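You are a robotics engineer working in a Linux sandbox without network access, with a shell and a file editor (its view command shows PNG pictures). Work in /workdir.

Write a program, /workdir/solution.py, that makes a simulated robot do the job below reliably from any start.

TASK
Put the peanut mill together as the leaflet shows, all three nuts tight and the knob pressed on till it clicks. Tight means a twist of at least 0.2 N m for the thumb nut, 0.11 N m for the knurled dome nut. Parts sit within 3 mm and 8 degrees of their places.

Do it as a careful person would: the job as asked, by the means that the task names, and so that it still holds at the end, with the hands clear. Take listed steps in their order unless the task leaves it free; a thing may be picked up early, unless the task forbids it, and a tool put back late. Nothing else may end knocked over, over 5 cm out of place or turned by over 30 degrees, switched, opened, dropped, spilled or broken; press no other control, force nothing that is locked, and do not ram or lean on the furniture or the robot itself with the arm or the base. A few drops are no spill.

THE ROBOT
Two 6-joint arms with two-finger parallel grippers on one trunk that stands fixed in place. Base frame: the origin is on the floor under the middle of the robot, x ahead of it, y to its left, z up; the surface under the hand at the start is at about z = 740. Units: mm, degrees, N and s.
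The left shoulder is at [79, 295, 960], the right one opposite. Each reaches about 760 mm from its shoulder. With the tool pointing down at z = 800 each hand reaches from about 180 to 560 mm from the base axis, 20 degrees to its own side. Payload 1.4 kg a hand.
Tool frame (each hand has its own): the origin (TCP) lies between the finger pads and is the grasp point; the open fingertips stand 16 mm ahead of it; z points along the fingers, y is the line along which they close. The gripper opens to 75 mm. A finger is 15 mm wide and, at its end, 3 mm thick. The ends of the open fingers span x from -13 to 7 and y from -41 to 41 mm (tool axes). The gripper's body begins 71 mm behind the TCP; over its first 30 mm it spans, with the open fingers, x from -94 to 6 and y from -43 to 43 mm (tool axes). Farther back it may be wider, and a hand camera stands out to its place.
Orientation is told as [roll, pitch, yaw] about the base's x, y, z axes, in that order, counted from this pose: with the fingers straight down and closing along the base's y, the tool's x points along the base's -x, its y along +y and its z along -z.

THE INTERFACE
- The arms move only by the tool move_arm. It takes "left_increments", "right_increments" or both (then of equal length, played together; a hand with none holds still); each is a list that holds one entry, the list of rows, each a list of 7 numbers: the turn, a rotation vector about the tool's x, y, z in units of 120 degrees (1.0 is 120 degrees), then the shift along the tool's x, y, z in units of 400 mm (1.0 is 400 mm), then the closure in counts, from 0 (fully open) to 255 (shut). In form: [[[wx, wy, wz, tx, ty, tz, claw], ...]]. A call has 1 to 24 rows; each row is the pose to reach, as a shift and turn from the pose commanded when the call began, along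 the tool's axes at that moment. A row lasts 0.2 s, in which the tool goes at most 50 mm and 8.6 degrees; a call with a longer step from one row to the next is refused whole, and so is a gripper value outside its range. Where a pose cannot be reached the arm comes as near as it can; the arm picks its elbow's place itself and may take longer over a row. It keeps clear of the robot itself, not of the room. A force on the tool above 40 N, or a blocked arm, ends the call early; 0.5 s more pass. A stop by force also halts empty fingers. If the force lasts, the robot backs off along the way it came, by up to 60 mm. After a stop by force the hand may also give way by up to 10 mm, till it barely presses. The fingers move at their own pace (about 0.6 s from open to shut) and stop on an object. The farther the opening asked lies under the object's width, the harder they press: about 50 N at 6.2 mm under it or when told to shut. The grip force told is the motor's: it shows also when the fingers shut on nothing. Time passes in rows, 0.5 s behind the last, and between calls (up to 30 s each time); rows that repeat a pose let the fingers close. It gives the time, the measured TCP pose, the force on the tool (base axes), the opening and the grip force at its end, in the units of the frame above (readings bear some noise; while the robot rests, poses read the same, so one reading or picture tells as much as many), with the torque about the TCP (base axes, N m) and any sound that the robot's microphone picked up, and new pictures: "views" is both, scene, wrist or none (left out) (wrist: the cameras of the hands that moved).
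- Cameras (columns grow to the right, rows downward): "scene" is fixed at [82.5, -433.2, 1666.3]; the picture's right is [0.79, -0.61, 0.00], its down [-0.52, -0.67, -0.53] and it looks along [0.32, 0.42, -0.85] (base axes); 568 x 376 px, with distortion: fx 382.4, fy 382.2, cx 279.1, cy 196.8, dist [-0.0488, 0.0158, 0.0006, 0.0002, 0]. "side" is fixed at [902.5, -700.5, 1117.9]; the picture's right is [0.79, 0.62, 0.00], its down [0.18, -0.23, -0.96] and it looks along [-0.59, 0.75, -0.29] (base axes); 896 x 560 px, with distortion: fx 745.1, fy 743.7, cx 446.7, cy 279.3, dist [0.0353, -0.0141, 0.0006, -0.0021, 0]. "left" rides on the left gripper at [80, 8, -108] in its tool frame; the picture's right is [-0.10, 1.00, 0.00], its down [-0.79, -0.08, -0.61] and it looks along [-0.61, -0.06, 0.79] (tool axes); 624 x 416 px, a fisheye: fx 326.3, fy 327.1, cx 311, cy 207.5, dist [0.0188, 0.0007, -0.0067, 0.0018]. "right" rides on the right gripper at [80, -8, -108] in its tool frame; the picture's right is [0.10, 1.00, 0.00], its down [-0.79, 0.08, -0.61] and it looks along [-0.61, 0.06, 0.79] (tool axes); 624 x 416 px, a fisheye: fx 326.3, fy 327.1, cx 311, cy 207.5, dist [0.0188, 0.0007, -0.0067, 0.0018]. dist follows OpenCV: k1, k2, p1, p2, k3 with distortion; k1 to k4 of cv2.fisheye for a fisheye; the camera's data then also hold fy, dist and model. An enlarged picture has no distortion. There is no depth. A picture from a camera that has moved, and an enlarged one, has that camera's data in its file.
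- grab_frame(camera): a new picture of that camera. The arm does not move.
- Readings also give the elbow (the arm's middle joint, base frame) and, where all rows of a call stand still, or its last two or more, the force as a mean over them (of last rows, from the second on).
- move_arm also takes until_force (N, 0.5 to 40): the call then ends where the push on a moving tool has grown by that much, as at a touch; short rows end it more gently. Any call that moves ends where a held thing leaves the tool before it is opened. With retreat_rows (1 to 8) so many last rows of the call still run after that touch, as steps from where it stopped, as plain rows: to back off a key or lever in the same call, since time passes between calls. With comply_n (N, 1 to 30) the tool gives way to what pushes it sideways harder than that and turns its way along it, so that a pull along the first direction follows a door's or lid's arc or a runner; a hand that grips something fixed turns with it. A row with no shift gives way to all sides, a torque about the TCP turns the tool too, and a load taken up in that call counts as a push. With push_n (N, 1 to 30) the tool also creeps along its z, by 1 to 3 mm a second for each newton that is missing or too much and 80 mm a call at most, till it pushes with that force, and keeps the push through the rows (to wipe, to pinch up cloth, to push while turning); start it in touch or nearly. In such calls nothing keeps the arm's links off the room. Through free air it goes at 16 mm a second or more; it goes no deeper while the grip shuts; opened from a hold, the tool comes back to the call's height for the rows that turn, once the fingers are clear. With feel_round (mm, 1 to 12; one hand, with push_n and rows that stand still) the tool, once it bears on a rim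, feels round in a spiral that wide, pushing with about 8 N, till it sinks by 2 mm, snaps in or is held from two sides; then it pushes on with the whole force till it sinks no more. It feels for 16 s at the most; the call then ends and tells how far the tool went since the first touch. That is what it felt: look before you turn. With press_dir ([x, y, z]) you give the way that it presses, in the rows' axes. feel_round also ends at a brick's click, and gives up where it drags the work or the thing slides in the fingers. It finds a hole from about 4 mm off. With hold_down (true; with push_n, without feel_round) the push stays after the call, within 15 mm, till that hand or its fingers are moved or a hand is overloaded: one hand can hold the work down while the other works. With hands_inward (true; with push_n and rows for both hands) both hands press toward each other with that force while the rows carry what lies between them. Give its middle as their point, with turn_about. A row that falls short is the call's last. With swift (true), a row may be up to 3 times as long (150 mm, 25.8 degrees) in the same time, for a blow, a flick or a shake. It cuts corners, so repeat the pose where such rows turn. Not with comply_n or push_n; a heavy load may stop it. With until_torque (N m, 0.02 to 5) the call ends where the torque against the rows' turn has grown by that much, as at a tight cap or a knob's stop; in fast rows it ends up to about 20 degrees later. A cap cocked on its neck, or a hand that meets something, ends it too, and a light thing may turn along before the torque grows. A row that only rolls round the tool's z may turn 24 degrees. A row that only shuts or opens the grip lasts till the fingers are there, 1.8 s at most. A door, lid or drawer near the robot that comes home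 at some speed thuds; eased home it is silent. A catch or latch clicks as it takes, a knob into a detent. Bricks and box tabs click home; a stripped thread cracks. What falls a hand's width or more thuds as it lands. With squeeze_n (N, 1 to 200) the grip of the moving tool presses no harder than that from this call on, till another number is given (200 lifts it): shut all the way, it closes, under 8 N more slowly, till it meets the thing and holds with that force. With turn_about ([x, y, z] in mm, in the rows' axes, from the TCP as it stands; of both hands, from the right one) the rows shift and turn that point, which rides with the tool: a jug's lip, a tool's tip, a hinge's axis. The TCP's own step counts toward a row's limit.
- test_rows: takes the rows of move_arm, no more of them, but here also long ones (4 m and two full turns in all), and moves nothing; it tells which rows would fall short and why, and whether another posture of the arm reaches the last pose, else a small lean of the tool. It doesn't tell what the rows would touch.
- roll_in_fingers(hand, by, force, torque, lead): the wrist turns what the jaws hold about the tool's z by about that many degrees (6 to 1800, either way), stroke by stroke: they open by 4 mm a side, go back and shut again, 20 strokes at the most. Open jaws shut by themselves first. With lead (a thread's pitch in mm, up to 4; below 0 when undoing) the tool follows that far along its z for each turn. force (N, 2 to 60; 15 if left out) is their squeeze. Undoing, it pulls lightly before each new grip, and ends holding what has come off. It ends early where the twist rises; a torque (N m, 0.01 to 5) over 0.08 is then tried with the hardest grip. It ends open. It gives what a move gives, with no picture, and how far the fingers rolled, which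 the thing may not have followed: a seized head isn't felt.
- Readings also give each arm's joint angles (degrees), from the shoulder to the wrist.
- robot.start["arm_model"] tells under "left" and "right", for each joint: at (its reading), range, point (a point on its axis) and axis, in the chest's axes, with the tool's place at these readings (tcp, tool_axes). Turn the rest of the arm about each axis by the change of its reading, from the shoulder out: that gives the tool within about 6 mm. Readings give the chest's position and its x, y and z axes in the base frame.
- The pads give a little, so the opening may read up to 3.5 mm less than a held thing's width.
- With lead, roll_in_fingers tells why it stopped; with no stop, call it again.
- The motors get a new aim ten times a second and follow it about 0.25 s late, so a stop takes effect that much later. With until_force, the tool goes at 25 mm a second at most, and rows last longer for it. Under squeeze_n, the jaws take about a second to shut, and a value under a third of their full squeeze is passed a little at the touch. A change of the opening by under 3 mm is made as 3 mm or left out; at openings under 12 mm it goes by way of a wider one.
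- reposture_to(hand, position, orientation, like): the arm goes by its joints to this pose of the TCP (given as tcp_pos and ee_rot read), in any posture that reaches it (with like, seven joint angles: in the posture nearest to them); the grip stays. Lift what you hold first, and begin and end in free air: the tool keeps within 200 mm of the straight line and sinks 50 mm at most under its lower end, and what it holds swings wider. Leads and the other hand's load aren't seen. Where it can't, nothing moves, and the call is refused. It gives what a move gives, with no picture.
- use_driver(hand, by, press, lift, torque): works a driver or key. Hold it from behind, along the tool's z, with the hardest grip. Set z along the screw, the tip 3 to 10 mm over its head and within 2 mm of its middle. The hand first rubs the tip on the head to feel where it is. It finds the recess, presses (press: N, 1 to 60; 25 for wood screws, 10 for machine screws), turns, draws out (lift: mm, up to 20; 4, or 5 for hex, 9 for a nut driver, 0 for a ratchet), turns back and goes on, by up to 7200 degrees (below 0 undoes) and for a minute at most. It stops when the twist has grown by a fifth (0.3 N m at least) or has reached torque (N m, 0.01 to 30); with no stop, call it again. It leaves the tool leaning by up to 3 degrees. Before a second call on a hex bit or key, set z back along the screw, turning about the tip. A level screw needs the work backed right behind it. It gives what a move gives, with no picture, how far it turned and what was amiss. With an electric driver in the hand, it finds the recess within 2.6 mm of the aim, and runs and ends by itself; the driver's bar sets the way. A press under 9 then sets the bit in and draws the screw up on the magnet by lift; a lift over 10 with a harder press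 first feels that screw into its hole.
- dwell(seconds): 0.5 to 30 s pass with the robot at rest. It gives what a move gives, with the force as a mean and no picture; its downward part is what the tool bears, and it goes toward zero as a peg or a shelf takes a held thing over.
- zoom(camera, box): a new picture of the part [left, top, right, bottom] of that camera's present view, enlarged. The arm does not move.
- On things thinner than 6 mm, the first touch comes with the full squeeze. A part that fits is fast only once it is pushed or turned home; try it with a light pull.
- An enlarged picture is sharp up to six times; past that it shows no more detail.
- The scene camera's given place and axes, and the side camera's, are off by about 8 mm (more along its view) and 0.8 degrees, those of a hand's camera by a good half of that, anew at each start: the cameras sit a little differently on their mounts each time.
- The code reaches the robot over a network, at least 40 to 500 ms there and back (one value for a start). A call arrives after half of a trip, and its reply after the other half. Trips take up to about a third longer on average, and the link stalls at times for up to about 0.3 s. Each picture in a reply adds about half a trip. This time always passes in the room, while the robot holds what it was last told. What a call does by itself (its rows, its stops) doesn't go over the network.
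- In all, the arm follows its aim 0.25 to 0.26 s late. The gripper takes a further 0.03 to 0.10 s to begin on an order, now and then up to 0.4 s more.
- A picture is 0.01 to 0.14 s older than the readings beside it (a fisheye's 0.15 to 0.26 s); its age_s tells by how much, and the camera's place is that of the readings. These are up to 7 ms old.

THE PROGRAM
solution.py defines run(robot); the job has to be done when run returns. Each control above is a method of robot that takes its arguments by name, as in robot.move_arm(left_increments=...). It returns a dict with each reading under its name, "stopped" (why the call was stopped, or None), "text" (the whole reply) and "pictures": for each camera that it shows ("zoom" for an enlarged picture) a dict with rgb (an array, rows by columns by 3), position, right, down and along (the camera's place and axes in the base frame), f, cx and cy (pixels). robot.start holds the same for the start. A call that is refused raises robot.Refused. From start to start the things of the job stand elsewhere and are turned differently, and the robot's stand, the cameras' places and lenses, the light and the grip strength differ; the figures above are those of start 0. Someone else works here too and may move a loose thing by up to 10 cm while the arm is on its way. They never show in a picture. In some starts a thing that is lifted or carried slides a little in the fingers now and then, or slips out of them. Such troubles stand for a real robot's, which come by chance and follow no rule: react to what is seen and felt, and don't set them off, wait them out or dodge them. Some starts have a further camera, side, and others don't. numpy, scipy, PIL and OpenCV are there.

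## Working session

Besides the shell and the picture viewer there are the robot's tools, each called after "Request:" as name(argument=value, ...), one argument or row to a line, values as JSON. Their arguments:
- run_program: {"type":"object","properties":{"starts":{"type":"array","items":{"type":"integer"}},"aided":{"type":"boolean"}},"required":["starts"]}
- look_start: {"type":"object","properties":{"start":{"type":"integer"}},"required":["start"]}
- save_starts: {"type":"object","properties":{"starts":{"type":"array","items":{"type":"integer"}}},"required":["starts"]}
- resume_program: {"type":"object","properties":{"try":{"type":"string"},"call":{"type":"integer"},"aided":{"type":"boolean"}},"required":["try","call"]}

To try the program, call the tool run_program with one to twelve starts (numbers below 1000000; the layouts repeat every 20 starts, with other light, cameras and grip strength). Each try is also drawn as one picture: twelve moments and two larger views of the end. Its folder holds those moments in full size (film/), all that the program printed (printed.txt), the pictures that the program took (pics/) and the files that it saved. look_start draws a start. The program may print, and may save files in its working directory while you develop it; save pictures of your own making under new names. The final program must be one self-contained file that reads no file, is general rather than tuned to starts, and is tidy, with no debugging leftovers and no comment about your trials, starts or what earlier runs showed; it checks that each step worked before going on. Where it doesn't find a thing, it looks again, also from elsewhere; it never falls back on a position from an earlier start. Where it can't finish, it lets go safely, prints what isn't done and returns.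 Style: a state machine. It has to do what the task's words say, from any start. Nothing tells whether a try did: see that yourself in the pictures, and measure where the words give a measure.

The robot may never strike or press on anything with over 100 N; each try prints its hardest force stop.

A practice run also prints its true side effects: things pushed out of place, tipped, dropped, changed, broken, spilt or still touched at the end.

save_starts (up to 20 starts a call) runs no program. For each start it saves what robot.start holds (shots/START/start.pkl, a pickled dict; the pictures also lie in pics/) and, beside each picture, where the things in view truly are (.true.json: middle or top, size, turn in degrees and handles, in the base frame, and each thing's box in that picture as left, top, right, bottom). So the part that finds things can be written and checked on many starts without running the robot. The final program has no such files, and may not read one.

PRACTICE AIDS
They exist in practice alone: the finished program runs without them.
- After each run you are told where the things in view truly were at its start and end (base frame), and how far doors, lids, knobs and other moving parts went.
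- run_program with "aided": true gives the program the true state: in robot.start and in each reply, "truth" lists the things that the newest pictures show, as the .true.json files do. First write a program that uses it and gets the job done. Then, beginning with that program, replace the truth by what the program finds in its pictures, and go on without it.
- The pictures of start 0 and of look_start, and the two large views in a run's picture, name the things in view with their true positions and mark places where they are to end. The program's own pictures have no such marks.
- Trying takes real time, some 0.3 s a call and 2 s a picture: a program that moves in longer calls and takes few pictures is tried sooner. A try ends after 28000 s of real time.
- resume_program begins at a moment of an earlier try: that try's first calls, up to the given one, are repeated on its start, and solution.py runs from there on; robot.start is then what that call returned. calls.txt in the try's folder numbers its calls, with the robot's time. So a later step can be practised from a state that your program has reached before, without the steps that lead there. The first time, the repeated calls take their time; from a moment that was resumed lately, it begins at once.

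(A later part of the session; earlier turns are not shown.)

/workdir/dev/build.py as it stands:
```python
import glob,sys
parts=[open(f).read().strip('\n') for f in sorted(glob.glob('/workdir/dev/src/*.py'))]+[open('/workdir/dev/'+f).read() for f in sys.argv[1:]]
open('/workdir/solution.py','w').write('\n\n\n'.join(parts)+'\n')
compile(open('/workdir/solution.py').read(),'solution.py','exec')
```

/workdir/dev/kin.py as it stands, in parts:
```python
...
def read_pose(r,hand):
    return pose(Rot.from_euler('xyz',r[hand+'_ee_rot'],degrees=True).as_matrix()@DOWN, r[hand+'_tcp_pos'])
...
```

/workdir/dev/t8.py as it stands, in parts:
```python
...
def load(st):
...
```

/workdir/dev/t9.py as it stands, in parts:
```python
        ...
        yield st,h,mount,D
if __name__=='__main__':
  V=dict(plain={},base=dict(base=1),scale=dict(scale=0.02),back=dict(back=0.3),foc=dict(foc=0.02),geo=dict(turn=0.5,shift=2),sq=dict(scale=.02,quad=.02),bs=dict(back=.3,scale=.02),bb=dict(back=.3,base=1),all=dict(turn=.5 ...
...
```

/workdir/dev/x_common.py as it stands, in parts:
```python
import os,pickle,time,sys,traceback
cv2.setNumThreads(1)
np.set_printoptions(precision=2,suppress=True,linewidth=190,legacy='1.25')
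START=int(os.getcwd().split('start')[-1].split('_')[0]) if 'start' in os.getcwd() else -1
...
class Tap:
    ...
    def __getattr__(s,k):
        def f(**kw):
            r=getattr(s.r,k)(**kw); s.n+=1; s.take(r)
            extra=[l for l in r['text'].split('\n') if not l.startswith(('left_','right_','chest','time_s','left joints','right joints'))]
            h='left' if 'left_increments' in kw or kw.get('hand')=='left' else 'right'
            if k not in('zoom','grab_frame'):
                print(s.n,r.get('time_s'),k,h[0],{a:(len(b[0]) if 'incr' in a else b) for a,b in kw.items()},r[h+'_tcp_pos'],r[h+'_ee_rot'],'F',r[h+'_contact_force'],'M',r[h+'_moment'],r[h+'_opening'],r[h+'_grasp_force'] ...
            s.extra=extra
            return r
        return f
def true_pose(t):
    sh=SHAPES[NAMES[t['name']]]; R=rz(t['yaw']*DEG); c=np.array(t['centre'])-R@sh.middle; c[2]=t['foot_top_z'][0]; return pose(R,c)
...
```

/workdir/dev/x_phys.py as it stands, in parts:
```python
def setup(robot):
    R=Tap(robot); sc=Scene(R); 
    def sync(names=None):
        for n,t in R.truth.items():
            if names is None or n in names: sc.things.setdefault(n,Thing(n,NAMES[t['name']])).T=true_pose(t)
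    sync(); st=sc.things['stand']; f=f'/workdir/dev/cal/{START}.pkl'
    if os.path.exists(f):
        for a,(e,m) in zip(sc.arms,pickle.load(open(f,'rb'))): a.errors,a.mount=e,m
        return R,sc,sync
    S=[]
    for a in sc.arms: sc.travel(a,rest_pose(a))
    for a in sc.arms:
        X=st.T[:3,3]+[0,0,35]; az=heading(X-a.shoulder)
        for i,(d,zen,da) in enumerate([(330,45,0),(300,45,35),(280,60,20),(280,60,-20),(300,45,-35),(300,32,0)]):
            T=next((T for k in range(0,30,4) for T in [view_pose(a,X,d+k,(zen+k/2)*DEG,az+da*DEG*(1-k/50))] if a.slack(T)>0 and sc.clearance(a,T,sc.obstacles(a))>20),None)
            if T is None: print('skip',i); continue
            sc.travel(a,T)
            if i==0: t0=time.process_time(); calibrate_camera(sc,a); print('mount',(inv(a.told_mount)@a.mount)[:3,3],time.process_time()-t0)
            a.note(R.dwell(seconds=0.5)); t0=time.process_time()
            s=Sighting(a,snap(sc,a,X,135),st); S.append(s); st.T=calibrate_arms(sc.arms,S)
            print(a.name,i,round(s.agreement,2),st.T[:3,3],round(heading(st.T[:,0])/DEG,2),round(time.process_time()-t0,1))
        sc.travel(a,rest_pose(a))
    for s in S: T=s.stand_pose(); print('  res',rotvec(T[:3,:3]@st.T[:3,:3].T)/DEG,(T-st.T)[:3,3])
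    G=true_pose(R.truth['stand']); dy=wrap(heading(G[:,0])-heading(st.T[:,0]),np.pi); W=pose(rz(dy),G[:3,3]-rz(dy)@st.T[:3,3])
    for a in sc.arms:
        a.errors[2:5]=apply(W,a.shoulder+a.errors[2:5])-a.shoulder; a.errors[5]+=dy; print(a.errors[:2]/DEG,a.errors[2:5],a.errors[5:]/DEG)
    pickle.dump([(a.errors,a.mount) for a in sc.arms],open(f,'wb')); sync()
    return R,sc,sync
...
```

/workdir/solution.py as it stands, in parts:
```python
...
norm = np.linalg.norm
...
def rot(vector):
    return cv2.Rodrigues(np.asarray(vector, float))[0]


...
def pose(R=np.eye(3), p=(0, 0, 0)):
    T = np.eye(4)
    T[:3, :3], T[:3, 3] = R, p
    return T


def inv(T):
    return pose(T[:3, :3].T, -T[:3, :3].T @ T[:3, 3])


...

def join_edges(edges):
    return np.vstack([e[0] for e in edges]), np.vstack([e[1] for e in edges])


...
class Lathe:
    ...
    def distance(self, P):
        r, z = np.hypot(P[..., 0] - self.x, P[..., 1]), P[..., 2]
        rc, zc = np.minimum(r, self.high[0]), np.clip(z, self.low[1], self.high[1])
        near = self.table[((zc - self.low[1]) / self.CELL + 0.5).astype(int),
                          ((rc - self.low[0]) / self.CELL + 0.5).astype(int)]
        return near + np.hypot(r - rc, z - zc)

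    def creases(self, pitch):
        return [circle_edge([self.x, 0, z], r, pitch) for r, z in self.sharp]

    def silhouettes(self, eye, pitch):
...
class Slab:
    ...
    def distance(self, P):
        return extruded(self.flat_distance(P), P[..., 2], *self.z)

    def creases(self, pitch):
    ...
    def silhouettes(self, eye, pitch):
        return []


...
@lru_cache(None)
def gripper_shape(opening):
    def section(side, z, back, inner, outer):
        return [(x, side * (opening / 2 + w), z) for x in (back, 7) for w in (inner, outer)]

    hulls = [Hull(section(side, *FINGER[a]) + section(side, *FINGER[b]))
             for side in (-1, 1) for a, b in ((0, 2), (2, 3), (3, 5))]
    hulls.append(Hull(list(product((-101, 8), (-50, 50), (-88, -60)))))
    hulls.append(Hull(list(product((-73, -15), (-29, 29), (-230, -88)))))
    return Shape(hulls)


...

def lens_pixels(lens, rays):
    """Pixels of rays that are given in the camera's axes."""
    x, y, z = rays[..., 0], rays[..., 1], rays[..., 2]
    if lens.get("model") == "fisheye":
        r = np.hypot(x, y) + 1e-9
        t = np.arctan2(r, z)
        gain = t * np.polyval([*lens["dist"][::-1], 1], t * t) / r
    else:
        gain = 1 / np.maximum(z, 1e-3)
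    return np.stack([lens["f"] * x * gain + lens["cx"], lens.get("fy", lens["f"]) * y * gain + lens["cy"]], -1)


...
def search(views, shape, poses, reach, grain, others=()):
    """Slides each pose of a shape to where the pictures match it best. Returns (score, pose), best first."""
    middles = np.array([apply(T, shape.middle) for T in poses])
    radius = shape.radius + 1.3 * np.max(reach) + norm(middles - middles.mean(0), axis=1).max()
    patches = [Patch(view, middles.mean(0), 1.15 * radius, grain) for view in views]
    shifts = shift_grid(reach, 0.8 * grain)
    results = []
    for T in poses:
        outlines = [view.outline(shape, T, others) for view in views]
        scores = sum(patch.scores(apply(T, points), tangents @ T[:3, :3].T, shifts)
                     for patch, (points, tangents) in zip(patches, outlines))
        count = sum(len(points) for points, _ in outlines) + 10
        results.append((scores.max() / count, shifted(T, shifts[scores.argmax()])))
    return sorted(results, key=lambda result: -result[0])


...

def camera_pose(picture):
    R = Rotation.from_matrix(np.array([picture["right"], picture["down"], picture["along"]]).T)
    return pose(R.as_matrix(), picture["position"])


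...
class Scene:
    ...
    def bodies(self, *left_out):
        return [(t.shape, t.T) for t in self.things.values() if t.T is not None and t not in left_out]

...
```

Request:
run_program(
  starts=[9,6,1,15],
  aided=true,
)

```text
start 9: the program crashed; ended at 0 s after 0 calls; force stops 0; side effects: none; picture: runs/010_start9/film.png
truly, at the start (base frame, mm): mill stand middle [573.0, -28.0, 798.0], turned 46.0 degrees; catch cup middle [572.0, 402.0, 772.0], turned 44.0 degrees; mill deck middle [660.0, 275.0, 761.0], turned -90.0 degrees; burr ring middle [478.0, 241.0, 759.0], turned 140.0 degrees; burr shaft middle [580.0, 270.0, 809.0], turned -90.0 degrees; feed auger middle [424.0, 225.0, 764.0], turned -92.0 degrees; seal ring middle [475.0, 337.0, 760.0], turned -90.0 degrees; mill hopper middle [690.0, -350.0, 774.0], turned -51.0 degrees; hopper lid middle [565.0, -265.0, 761.0], turned -90.0 degrees; crank spacer middle [455.0, -305.0, 760.0], turned -90.0 degrees; mill crank middle [479.0, -374.0, 760.0], turned 173.0 degrees; thumb nut middle [523.0, 187.0, 756.0], turned -179.0 degrees; thumb nut middle [560.0, -205.0, 750.0], turned -87.0 degrees; knurled dome nut middle [517.0, -494.0, 749.0], turned -101.0 degrees; crank knob middle [575.0, -340.0, 768.0], turned -90.0 degrees; crank board middle [560.0, -325.0, 749.0], turned -90.0 degrees
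truly, at the end (base frame, mm): mill stand middle [573.0, -28.0, 798.0], turned 46.0 degrees; catch cup middle [572.0, 402.0, 772.0], turned 44.0 degrees; mill deck middle [660.0, 275.0, 761.0], turned -90.0 degrees; burr ring middle [478.0, 241.0, 759.0], turned 140.0 degrees; burr shaft middle [580.0, 270.0, 809.0], turned -90.0 degrees; feed auger middle [424.0, 225.0, 764.0], turned -92.0 degrees; seal ring middle [475.0, 337.0, 760.0], turned -90.0 degrees; mill hopper middle [690.0, -350.0, 774.0], turned -51.0 degrees; hopper lid middle [565.0, -265.0, 761.0], turned -90.0 degrees; crank spacer middle [455.0, -305.0, 760.0], turned -90.0 degrees; mill crank middle [479.0, -374.0, 760.0], turned 173.0 degrees; thumb nut middle [523.0, 187.0, 756.0], turned -179.0 degrees; thumb nut middle [560.0, -205.0, 750.0], turned -87.0 degrees; knurled dome nut middle [517.0, -494.0, 749.0], turned -101.0 degrees; crank knob middle [575.0, -340.0, 768.0], turned -90.0 degrees; crank board middle [560.0, -325.0, 749.0], turned -90.0 degrees
Traceback (most recent call last):
  File "solution.py", line 1165, in run
    R,sc,sync=setup(robot)
              ~~~~~^^^^^^^
  File "solution.py", line 1073, in setup
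    R=Tap(robot); sc=Scene(R);
  File "solution.py", line 1032, in __init__
    s.r=robot; s.start=robot.start; s.Refused=robot.Refused; s.n=0; s.truth={}; s.time=0; s.log=open('calls.log','w'); s.take(robot.start)
                                                                                                                       ~~~~~~^^^^^^^^^^^^^
  File "solution.py", line 1039, in take
    old={k:norm(np.array(v['centre'])-t['centre']) for k,v in s.truth.items() if k.startswith('nut')}
                                                                                 ^^^^^^^^^^^^
AttributeError: 'function' object has no attribute 'startswith'

start 6: the program crashed; ended at 0 s after 0 calls; force stops 0; side effects: none; picture: runs/010_start6/film.png
truly, at the start (base frame, mm): mill stand middle [478.0, -16.0, 798.0], turned -19.0 degrees; catch cup middle [605.0, 452.0, 767.0], turned 5.0 degrees; mill deck middle [610.0, 275.0, 761.0], turned -90.0 degrees; burr ring middle [525.0, 203.0, 759.0], turned -90.0 degrees; burr shaft middle [530.0, 270.0, 809.0], turned -90.0 degrees; feed auger middle [459.0, 169.0, 764.0], turned 172.0 degrees; seal ring middle [425.0, 337.0, 760.0], turned -90.0 degrees; mill hopper middle [638.0, -362.0, 774.0], turned 120.0 degrees; hopper lid middle [487.0, -278.0, 761.0], turned 127.0 degrees; crank spacer middle [405.0, -305.0, 760.0], turned -90.0 degrees; mill crank middle [436.0, -415.0, 760.0], turned 127.0 degrees; thumb nut middle [484.0, 259.0, 756.0], turned 172.0 degrees; thumb nut middle [415.0, -250.0, 756.0], turned -90.0 degrees; knurled dome nut middle [528.0, -414.0, 758.0], turned -116.0 degrees; crank knob middle [596.0, -486.0, 759.0], turned -167.0 degrees; crank board middle [510.0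, -325.0, 749.0], turned -90.0 degrees
truly, at the end (base frame, mm): mill stand middle [478.0, -16.0, 798.0], turned -19.0 degrees; catch cup middle [605.0, 452.0, 767.0], turned 5.0 degrees; mill deck middle [610.0, 275.0, 761.0], turned -90.0 degrees; burr ring middle [525.0, 203.0, 759.0], turned -90.0 degrees; burr shaft middle [530.0, 270.0, 809.0], turned -90.0 degrees; feed auger middle [459.0, 169.0, 764.0], turned 172.0 degrees; seal ring middle [425.0, 337.0, 760.0], turned -90.0 degrees; mill hopper middle [638.0, -362.0, 774.0], turned 120.0 degrees; hopper lid middle [487.0, -278.0, 761.0], turned 127.0 degrees; crank spacer middle [405.0, -305.0, 760.0], turned -90.0 degrees; mill crank middle [436.0, -415.0, 760.0], turned 127.0 degrees; thumb nut middle [484.0, 259.0, 756.0], turned 172.0 degrees; thumb nut middle [415.0, -250.0, 756.0], turned -90.0 degrees; knurled dome nut middle [528.0, -414.0, 758.0], turned -116.0 degrees; crank knob middle [596.0, -486.0, 759.0], turned -167.0 degrees; crank board middle [510.0, -325.0, 749.0], turned -90.0 degrees
Traceback (most recent call last):
  File "solution.py", line 1165, in run
    R,sc,sync=setup(robot)
              ~~~~~^^^^^^^
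  File "solution.py", line 1073, in setup
    R=Tap(robot); sc=Scene(R);
  File "solution.py", line 1032, in __init__
    s.r=robot; s.start=robot.start; s.Refused=robot.Refused; s.n=0; s.truth={}; s.time=0; s.log=open('calls.log','w'); s.take(robot.start)
                                                                                                                       ~~~~~~^^^^^^^^^^^^^
  File "solution.py", line 1039, in take
    old={k:norm(np.array(v['centre'])-t['centre']) for k,v in s.truth.items() if k.startswith('nut')}
                                                                                 ^^^^^^^^^^^^
AttributeError: 'function' object has no attribute 'startswith'

start 1: the program crashed; ended at 0 s after 0 calls; force stops 0; side effects: none; picture: runs/010_start1/film.png
truly, at the start (base frame, mm): mill stand middle [482.0, 93.0, 798.0], turned -134.0 degrees; catch cup middle [508.0, 520.0, 767.0], turned -15.0 degrees; mill deck middle [610.0, 375.0, 761.0], turned -90.0 degrees; burr ring middle [478.0, 342.0, 759.0], turned -108.0 degrees; burr shaft middle [530.0, 370.0, 809.0], turned -90.0 degrees; feed auger middle [405.0, 315.0, 764.0], turned 28.0 degrees; seal ring middle [425.0, 437.0, 760.0], turned -90.0 degrees; mill hopper middle [607.0, -225.0, 774.0], turned -90.0 degrees; hopper lid middle [488.0, -186.0, 761.0], turned -132.0 degrees; crank spacer middle [405.0, -205.0, 760.0], turned -90.0 degrees; mill crank middle [418.0, -283.0, 760.0], turned 41.0 degrees; thumb nut middle [487.0, 276.0, 756.0], turned 169.0 degrees; thumb nut middle [376.0, -136.0, 756.0], turned 78.0 degrees; knurled dome nut middle [607.0, -409.0, 749.0], turned 89.0 degrees; crank knob middle [558.0, -368.0, 759.0], turned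 -44.0 degrees; burr board middle [510.0, 375.0, 749.0], turned -90.0 degrees
truly, at the end (base frame, mm): mill stand middle [482.0, 93.0, 798.0], turned -134.0 degrees; catch cup middle [508.0, 520.0, 767.0], turned -15.0 degrees; mill deck middle [610.0, 375.0, 761.0], turned -90.0 degrees; burr ring middle [478.0, 342.0, 759.0], turned -108.0 degrees; burr shaft middle [530.0, 370.0, 809.0], turned -90.0 degrees; feed auger middle [405.0, 315.0, 764.0], turned 28.0 degrees; seal ring middle [425.0, 437.0, 760.0], turned -90.0 degrees; mill hopper middle [607.0, -225.0, 774.0], turned -90.0 degrees; hopper lid middle [488.0, -186.0, 761.0], turned -132.0 degrees; crank spacer middle [405.0, -205.0, 760.0], turned -90.0 degrees; mill crank middle [418.0, -283.0, 760.0], turned 41.0 degrees; thumb nut middle [487.0, 276.0, 756.0], turned 169.0 degrees; thumb nut middle [376.0, -136.0, 756.0], turned 78.0 degrees; knurled dome nut middle [607.0, -409.0, 749.0], turned 89.0 degrees; crank knob middle [558.0, -368.0, 759.0], turned -44.0 degrees; burr board middle [510.0, 375.0, 749.0], turned -90.0 degrees
Traceback (most recent call last):
  File "solution.py", line 1165, in run
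    R,sc,sync=setup(robot)
              ~~~~~^^^^^^^
  File "solution.py", line 1073, in setup
    R=Tap(robot); sc=Scene(R);
  File "solution.py", line 1032, in __init__
    s.r=robot; s.start=robot.start; s.Refused=robot.Refused; s.n=0; s.truth={}; s.time=0; s.log=open('calls.log','w'); s.take(robot.start)
                                                                                                                       ~~~~~~^^^^^^^^^^^^^
  File "solution.py", line 1039, in take
    old={k:norm(np.array(v['centre'])-t['centre']) for k,v in s.truth.items() if k.startswith('nut')}
                                                                                 ^^^^^^^^^^^^
AttributeError: 'function' object has no attribute 'startswith'

start 15: the program crashed; ended at 0 s after 0 calls; force stops 0; side effects: none; picture: runs/010_start15/film.png
truly, at the start (base frame, mm): mill stand middle [566.0, 26.0, 798.0], turned 178.0 degrees; catch cup middle [426.0, 479.0, 767.0], turned -117.0 degrees; mill deck middle [660.0, 325.0, 761.0], turned -90.0 degrees; burr ring middle [525.0, 279.0, 759.0], turned 179.0 degrees; burr shaft middle [580.0, 320.0, 809.0], turned -90.0 degrees; feed auger middle [445.0, 297.0, 764.0], turned 8.0 degrees; seal ring middle [475.0, 387.0, 760.0], turned -90.0 degrees; mill hopper middle [675.0, -301.0, 774.0], turned -98.0 degrees; hopper lid middle [465.0, -168.0, 761.0], turned -81.0 degrees; crank spacer middle [455.0, -255.0, 760.0], turned -90.0 degrees; mill crank middle [500.0, -321.0, 769.0], turned -90.0 degrees; thumb nut middle [428.0, 248.0, 756.0], turned -148.0 degrees; thumb nut middle [442.0, -371.0, 756.0], turned 31.0 degrees; knurled dome nut middle [651.0, -467.0, 749.0], turned -159.0 degrees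; crank knob middle [595.0, -416.0, 759.0], turned -40.0 degrees; burr board middle [560.0, 325.0, 749.0], turned -90.0 degrees
truly, at the end (base frame, mm): mill stand middle [566.0, 26.0, 798.0], turned 178.0 degrees; catch cup middle [426.0, 479.0, 767.0], turned -117.0 degrees; mill deck middle [660.0, 325.0, 761.0], turned -90.0 degrees; burr ring middle [525.0, 279.0, 759.0], turned 179.0 degrees; burr shaft middle [580.0, 320.0, 809.0], turned -90.0 degrees; feed auger middle [445.0, 297.0, 764.0], turned 8.0 degrees; seal ring middle [475.0, 387.0, 760.0], turned -90.0 degrees; mill hopper middle [675.0, -301.0, 774.0], turned -98.0 degrees; hopper lid middle [465.0, -168.0, 761.0], turned -81.0 degrees; crank spacer middle [455.0, -255.0, 760.0], turned -90.0 degrees; mill crank middle [500.0, -321.0, 769.0], turned -90.0 degrees; thumb nut middle [428.0, 248.0, 756.0], turned -148.0 degrees; thumb nut middle [442.0, -371.0, 756.0], turned 31.0 degrees; knurled dome nut middle [651.0, -467.0, 749.0], turned -159.0 degrees; crank knob middle [595.0, -416.0, 759.0], turned -40.0 degrees; burr board middle [560.0, 325.0, 749.0], turned -90.0 degrees
Traceback (most recent call last):
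  File "solution.py", line 1165, in run
    R,sc,sync=setup(robot)
              ~~~~~^^^^^^^
  File "solution.py", line 1073, in setup
    R=Tap(robot); sc=Scene(R);
  File "solution.py", line 1032, in __init__
    s.r=robot; s.start=robot.start; s.Refused=robot.Refused; s.n=0; s.truth={}; s.time=0; s.log=open('calls.log','w'); s.take(robot.start)
                                                                                                                       ~~~~~~^^^^^^^^^^^^^
  File "solution.py", line 1039, in take
    old={k:norm(np.array(v['centre'])-t['centre']) for k,v in s.truth.items() if k.startswith('nut')}
                                                                                 ^^^^^^^^^^^^
AttributeError: 'function' object has no attribute 'startswith'
```

```bash
cd /workdir/dev && sed -i "s/s.n=0; s.truth={}/s.n=0; s.nut=None; s.truth={}/" x_common.py && cat > mock.py <<'E'
"""crude stand-in robot: catches Python errors and planning failures before a real try. usage: mock.py START..."""
import sys,os,glob,json,pickle,runpy,time,traceback
import numpy as np,cv2
from scipy.spatial.transform import Rotation
sys.path.insert(0,'/workdir/dev'); import kin
COL=dict(stand=(170,45,35),hopper=(170,45,35),cup=(150,130,105),deck=(175,160,140),ring=(60,55,55),shaft=(120,105,95),auger=(215,195,160),seal=(40,65,125),nut=(170,120,20),lid=(225,210,180),spacer=(50,130,55),crank=(45,40,40),dome=(200,190,180),knob=(150,90,35),board=(205,160,100))
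class Mock:
    class Refused(Exception): pass
    def __init__(s,G,n):
        s.G=G; S=pickle.load(open(f'/workdir/shots/{n}/start.pkl','rb')); s.t=0; s.T={h:kin.read_pose(S,h) for h in kin.SIDE}; s.cmd=dict(s.T); s.op={h:75. for h in s.T}; s.held={}
        s.lens={h:S['pictures'][h] for h in s.T}; s.M={h:kin.inv(s.T[h])@G['camera_pose'](s.lens[h]) for h in s.T}
        seen={(t['name'],tuple(t['centre'])):t for f in glob.glob(f'/workdir/shots/{n}/pics/*.true.json') for t in json.load(open(f))['things']}
        s.things=[dict(t=t,kind=G['NAMES'][t['name']],T=G['true_pose'](t)) for t in seen.values()]
        f=f'/workdir/dev/poses/{n%20}.pkl'
        if os.path.exists(f): s.things=pickle.load(open(f,'rb'))
        for t in s.things: t['shape']=G['SHAPES'][t['kind']]
        s.start={**S,'truth':s.truth()}; s.pics=0
    def truth(s):
        A=s.G['apply']
        return [dict(t['t'],centre=A(t['T'],t['shape'].middle).round(1).tolist(),yaw=round(np.degrees(s.G['heading'](t['T'][:,0])),1),foot_top_z=[round(t['T'][2,3],1),0],T=t['T']) for t in s.things]
    def reply(s,**k):
        r=dict(stopped=None,time_s=round(s.t,1),text='',pictures={}); r.update(k)
        for h,T in s.T.items(): r.update({h+'_tcp_pos':T[:3,3].round(2).tolist(),h+'_ee_rot':Rotation.from_matrix(T[:3,:3]@kin.DOWN).as_euler('xyz',degrees=True).round(2).tolist(),h+'_opening':s.op[h],h+'_contact_force':(0.6*(T-s.cmd[h])[:3,3]).tolist(),h+'_moment':[0,0,0],h+'_grasp_force':30*(h in s.held)})
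        return r
    def dwell(s,seconds): s.t+=seconds+.5; return s.reply()
    def move_arm(s,**k):
        G=s.G; n=0
        for h in s.T:
            if h+'_increments' not in k: continue
            rows=k[h+'_increments'][0]; P=s.cmd[h]; n=len(rows); assert 1<=n<=24
            for r in rows:
                T=s.cmd[h]@kin.pose(kin.rot(np.radians(120)*np.array(r[:3])),400*np.array(r[3:6])); d,a=G['gap'](P,T); P=T; f=3 if k.get('swift') else 1
                if d>50*f or np.degrees(a)>8.6*f or not 0<=r[6]<=255: raise s.Refused(f'step {d} {np.degrees(a)} {r[6]}')
                q=kin.ik(h,T)
                if q is None or any(q<kin.Q_LO) or any(q>kin.Q_HI): print('MOCK unreachable',h,T[:3,3])
            z0=s.T[h][2,3]; s.cmd[h]=T; T=T.copy(); op=75*(1-rows[-1][6]/255)
            if h in s.held and op>s.op[h]+.5: del s.held[h]
            if h in s.held:
                t,g=s.held[h]; oth=[(o['shape'],o['T']) for o in s.things if o is not t]
                if 'MOCK_FLOOR' in G:
                    T[2,3]+=max(0,G['MOCK_FLOOR'](s,t,T@g))
                t['T']=T@g
            else:
                if op<s.op[h]:
                    ys=np.arange(-s.op[h]/2,s.op[h]/2,.25); Pn=np.array([[(x,y,z) for y in ys] for x,z in((3,14),(0,8),(0,0))])
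                    for t in s.things:
                        ins=(t['shape'].distance(G['apply'](kin.inv(t['T'])@T,Pn))<0).any(0)
                        if ins.any() and np.ptp(ys[ins])>op and 'board' not in t['kind']:
                            op=np.ptp(ys[ins]); g=kin.inv(T)@t['T']; g[1,3]-=(ys[ins][0]+ys[ins][-1])/2; s.held[h]=(t,g); break
                s.op[h]=op
            s.T[h]=T
        s.t+=0.8+0.2*n; return s.reply()
    def render(s,h,p):
        G=s.G; C=s.T[h]@s.M[h]; p=dict(p,position=C[:3,3],right=C[:3,0],down=C[:3,1],along=C[:3,2]); im=np.full(p['rgb'].shape,(160,110,60),np.uint8); B=kin.inv(C); polys=[]
        for t in s.things+[dict(shape=G['gripper_shape'](s.op[h]),T=s.T[h],kind='g')]:
            for b in t['shape'].bodies[:6]:
                E=b.creases(2)+(b.silhouettes(G['apply'](kin.inv(t['T']),C[:3,3]),1) if t['kind']!='g' else []); P=G['apply'](B@t['T'],G['join_edges'](E)[0])
                if P[:,2].min()>5: polys.append((P[:,2].mean()+(999 if 'board' in t['kind'] else 150 if t['kind']=='stand' else 0),G['lens_pixels'](p,P),COL.get(t['kind'].split()[-1],(30,28,26))))
        for _,u,c in sorted(polys,key=lambda a:-a[0]): cv2.fillConvexPoly(im,cv2.convexHull((np.clip(u,-9999,9999)*16).astype(np.int32)),c,cv2.LINE_AA,4)
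        p['rgb']=im; s.t+=0.6; s.pics+=1; return p
    def grab_frame(s,camera): return dict(pictures={camera:s.render(camera,s.lens[camera])},text='',truth=s.truth())
    def zoom(s,camera,box):
        L=s.lens[camera]; assert box[0]>=0 and box[1]>=0 and box[2]<=624 and box[3]<=416,box
        u=(np.array(box,float).reshape(2,2)-[L['cx'],L['cy']])/L['f']; r=np.linalg.norm(u,axis=1,keepdims=True); u=u*np.tan(r)/r; f=624/np.ptp(u,axis=0).max(); c=312-f*u.mean(0)
        return dict(pictures={'zoom':s.render(camera,dict(f=f,cx=c[0],cy=c[1],rgb=np.zeros((624,624,3))))},text='',truth=s.truth())
if __name__=='__main__':
  for n in map(int,sys.argv[1:]):
    d=f'/tmp/mock/start{n}'; os.makedirs(d,exist_ok=True); os.chdir(d); G={'MOCK':True,'__name__':'solution'}; exec(compile(open('/workdir/solution.py').read(),'solution.py','exec'),G); m=Mock(G,n); t0=time.time()
    try: G['run'](m)
    except Exception: print(''.join(traceback.format_exc().splitlines(True)[-7:]))
    print('mock',n,'sim',round(m.t),'pics',m.pics,'cpu',round(time.time()-t0))
E
python3 - <<'E'
s=open('x_phys.py').read()
s=s.replace("    pickle.dump([(a.errors,a.mount) for a in sc.arms],open(f,'wb')); sync()","    if not MOCK: pickle.dump([(a.errors,a.mount) for a in sc.arms],open(f,'wb'))\n    sync()").replace("if i==0: t0","if i==0 and not MOCK: t0")
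open('x_phys.py','w').write(s)
s=open('x_common.py').read()
s=s.replace("cv2.setNumThreads(1)","cv2.setNumThreads(1); MOCK=globals().get('MOCK')")
open('x_common.py','w').write(s)
E
python3 build.py x_common.py x_phys.py; python3 mock.py 9 2>&1 | cut -c1-200 | tail -70
```

```text
left 0 0.38 [570.95 -27.62 740.  ] 45.98 0.1
left 1 0.36 [571.33 -27.86 740.  ] 46.34 0.1
left 2 0.38 [571.8  -27.02 740.  ] 46.47 0.1
left 3 0.38 [571.91 -27.33 740.  ] 46.21 0.2
left 4 0.39 [572.1  -27.17 740.  ] 46.28 0.2
left 5 0.36 [572.   -27.13 740.  ] 46.28 0.3
right 0 0.4 [563.91 -32.47 740.  ] 45.87 0.3
right 1 0.42 [571.86 -28.41 740.  ] 46.38 0.4
right 2 0.41 [572.34 -27.75 740.  ] 46.3 0.3
right 3 0.36 [571.11 -28.25 740.  ] 46.05 0.3
right 4 0.36 [571.02 -28.25 740.  ] 46.06 0.3
right 5 0.43 [571.13 -28.14 740.  ] 46.06 0.4
  res [-0.06 -0.06  0.02] [-0.08  0.01  0.18]
  res [ 0.22 -0.15  0.11] [ 0.2  -0.11 -0.43]
  res [ 0.01 -0.04 -0.1 ] [ 0.11  0.11 -0.2 ]
  res [-0.02  0.07 -0.01] [-0.16 -0.01  0.19]
  res [-0.03  0.02  0.04] [0.18 0.01 0.08]
  res [-0.01 -0.12  0.09] [ 0.01 -0.01 -0.11]
  res [ 0.53 -1.29  0.18] [-3.62 -2.79  1.45]
  res [-0.08  0.28 -0.02] [ 0.54 -0.22  0.48]
  res [ 0.03  0.09 -0.04] [0.23 0.1  0.19]
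  res [-0.16 -0.17  0.12] [ 0.35  0.18 -0.47]
  res [-0.16 -0.35  0.12] [ 0.57  0.27 -1.01]
  res [-0.22  0.04 -0.09] [ 0.36  0.33 -0.28]
[ 0.16 -0.52] [ 2.36  1.22 -0.1 ] [-0.23  0.24 -0.42  0.02  0.19 -0.39  0.24  0.16  0.56]
[-0.11 -0.58] [ 1.45  0.09 -0.28] [ 0.06  0.38 -0.08 -0.1  -0.22  0.2   0.17  0.07  0.2 ]
clear 8.81787357282776 0.889665231917286
seen [ 2.   -0.71  1.34] 0.5358285197263739
lifted 47 nut_l [523.3, 187.1, 806.4] yaw -179.0 tilt 0 z [798.9, 0] open 26.75 F [0. 0. 0.]
m0 53 rel [ 0.35 -0.48 14.86] axis [0.61 1.84] 0.35 0.51 S [572.27 -27.67 738.81] [521.2, -82.0, 878.7] yaw 155.1 tilt 0 z [871.2, 0] F [0. 0. 0.]
m1 56 rel [0.07 0.   3.28] axis [0.8  0.16] 0.31 0.54 S [572.21 -27.8  739.38] [520.7, -82.2, 867.9] yaw 154.9 tilt 0 z [860.4, 0] F [0. 0. 0.]
0 [-0.  0.  0.] [0. 0. 0.]
-2 [-0.  0.  0.] [0. 0. 0.]
-4 [ 0.01 -0.    0.  ] [0. 0. 0.]
-7 [-0.01 -0.    0.  ] [0. 0. 0.]
-10 [-0. -0.  0.] [0. 0. 0.]
-14 [0. 0. 0.] [0. 0. 0.]
m2 65 rel [  1.54  -0.16 -13.84] axis [-0.56 -0.95] 0.3 0.53 S [571.31 -29.05 739.29] [520.5, -82.4, 850.6] yaw 155.0 tilt 0 z [843.1, 0] F [0. 0. 0.]
  stroke 862.1 [0. 0. 0.] [0, 0, 0] ['']
  stroke 862.1 [0. 0. 0.] [0, 0, 0] ['']
  stroke 861.5 [0. 0. 0.] [0, 0, 0] ['']
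  stroke 857.1 [0. 0. 0.] [0, 0, 0] ['']
72 [520.1, -82.2, 850.6] yaw 114.9 tilt 0 z [843.1, 0] [583.2, -126.5, 794.6] yaw -34.0 tilt 0 z [736.1, 0]
  stroke 857.1 [0. 0. 0.] [0, 0, 0] ['']
  stroke 856.8 [0. 0. 0.] [0, 0, 0] ['']
  stroke 852.1 [0. 0. 0.] [0, 0, 0] ['']
78 [520.1, -82.2, 850.6] yaw 114.9 tilt 0 z [843.1, 0] [490.0, -152.5, 789.6] yaw -114.0 tilt 0 z [731.1, 0]
  stroke 852.1 [0. 0. 0.] [0, 0, 0] ['']
  stroke 852.1 [0. 0. 0.] [0, 0, 0] ['']
  stroke 847.1 [0. 0. 0.] [0, 0, 0] ['']
84 [520.1, -82.2, 850.6] yaw 114.9 tilt 0 z [843.1, 0] [447.1, -64.8, 783.6] yaw 166.0 tilt 0 z [725.1, 0]
  stroke 847.1 [0. 0. 0.] [0, 0, 0] ['']
  stroke 847.1 [0. 0. 0.] [0, 0, 0] ['']
  stroke 842.1 [0. 0. 0.] [0, 0, 0] ['']
90 [520.1, -82.2, 850.6] yaw 114.9 tilt 0 z [843.1, 0] [525.0, -7.5, 778.0] yaw 86.0 tilt 0 z [719.5, 0]
  stroke 842.1 [0. 0. 0.] [0, 0, 0] ['']
  stroke 842.1 [0. 0. 0.] [0, 0, 0] ['']
  stroke 837.1 [0. 0. 0.] [0, 0, 0] ['']
96 [520.1, -82.2, 850.6] yaw 114.9 tilt 0 z [843.1, 0] [594.9, -74.3, 773.3] yaw 6.0 tilt 0 z [714.8, 0]
  stroke 847.1 [0. 0. 0.] [0, 0, 0] ['']
pulled 98 [520.1, -82.2, 850.6] yaw 114.9 tilt 0 z [843.1, 0]
  stroke 837.1 [0. 0. 0.] [0, 0, 0] ['']
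mock 9 sim 148 pics 28 cpu 4
```

```bash
cd /workdir/dev && for s in 6 1 15; do python3 mock.py $s 2>&1 | cut -c1-200 | tail -n +27 | tail -8; done; python3 - <<'E'
s=open('x_phys.py').read()
s=s.replace("""    R,sc,sync=setup(robot)
    {9""","""  try:
    R,sc,sync=setup(robot)
    {9""")+"  except Exception: print(''.join(traceback.format_exc().splitlines(True)[-7:]))\n"
open('x_phys.py','w').write(s)
E
python3 build.py x_common.py x_phys.py
```

```text
dragged 53 stand [411.2, 7.6, 798.6] yaw -19.0 tilt 0 z [740.1, 0] open 16.0 F [0. 0. 0.]
10 None [0. 0. 0.] [-0. -0. -0.] [0, 0, 0]
turned 55 stand [414.3, 20.4, 798.6] yaw -9.0 tilt 0 z [740.1, 0] open 16.0 F [0. 0. 0.]
20 None [0. 0. 0.] [ 0. -0.  0.] [0, 0, 0]
turned 57 stand [415.2, 33.5, 798.7] yaw 1.0 tilt 0 z [740.2, 0] open 16.0 F [0. 0. 0.]
35 None [-0. -0. -0.] [ 0. -0.  0.] [0, 0, 0]
turned 59 stand [412.1, 53.0, 798.8] yaw 16.0 tilt 0 z [740.3, 0] open 16.0 F [0. 0. 0.]
mock 6 sim 91 pics 17 cpu 3
left 55 deck [610.1, 375.1, 806.0] yaw -90.0 tilt 0 z [794.0, 0] open 59.75 F [0. 0. 0.]
12.2 3
gripped 63 deck [610.1, 375.1, 806.0] yaw -90.0 tilt 0 z [794.0, 0] open 68.75 F [0. 0. 0.]
None [  0.  -0.   0.  -0.   0. -30.]
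lifted 65 deck [610.1, 375.3, 836.0] yaw -90.0 tilt 0 z [824.0, 0] open 68.75 F [0. 0. 0.]
later 67 deck [610.1, 375.3, 836.0] yaw -90.0 tilt 0 z [824.0, 0] open 68.75 F [0. 0. 0.]
left 71 deck [610.1, 375.2, 806.0] yaw -90.0 tilt 0 z [794.0, 0] open 75.0 F [0. 0. 0.]
mock 1 sim 118 pics 22 cpu 4
seen [ 1.23 -1.94  0.67] 0.26522341515358633
4 7.5 30 ['']
10 7.5 30 ['']
20 7.5 30 ['']
200 7.5 30 ['']
lifted 109 shaft [580.0, 319.8, 839.8] yaw -90.0 tilt 0 z [774.1, 0] open 7.5 F [0. 0. 0.]
left 114 shaft [580.0, 319.8, 814.7] yaw -90.0 tilt 0 z [749.0, 0] open 30.0 F [0. 0. 0.]
mock 15 sim 159 pics 27 cpu 4
```

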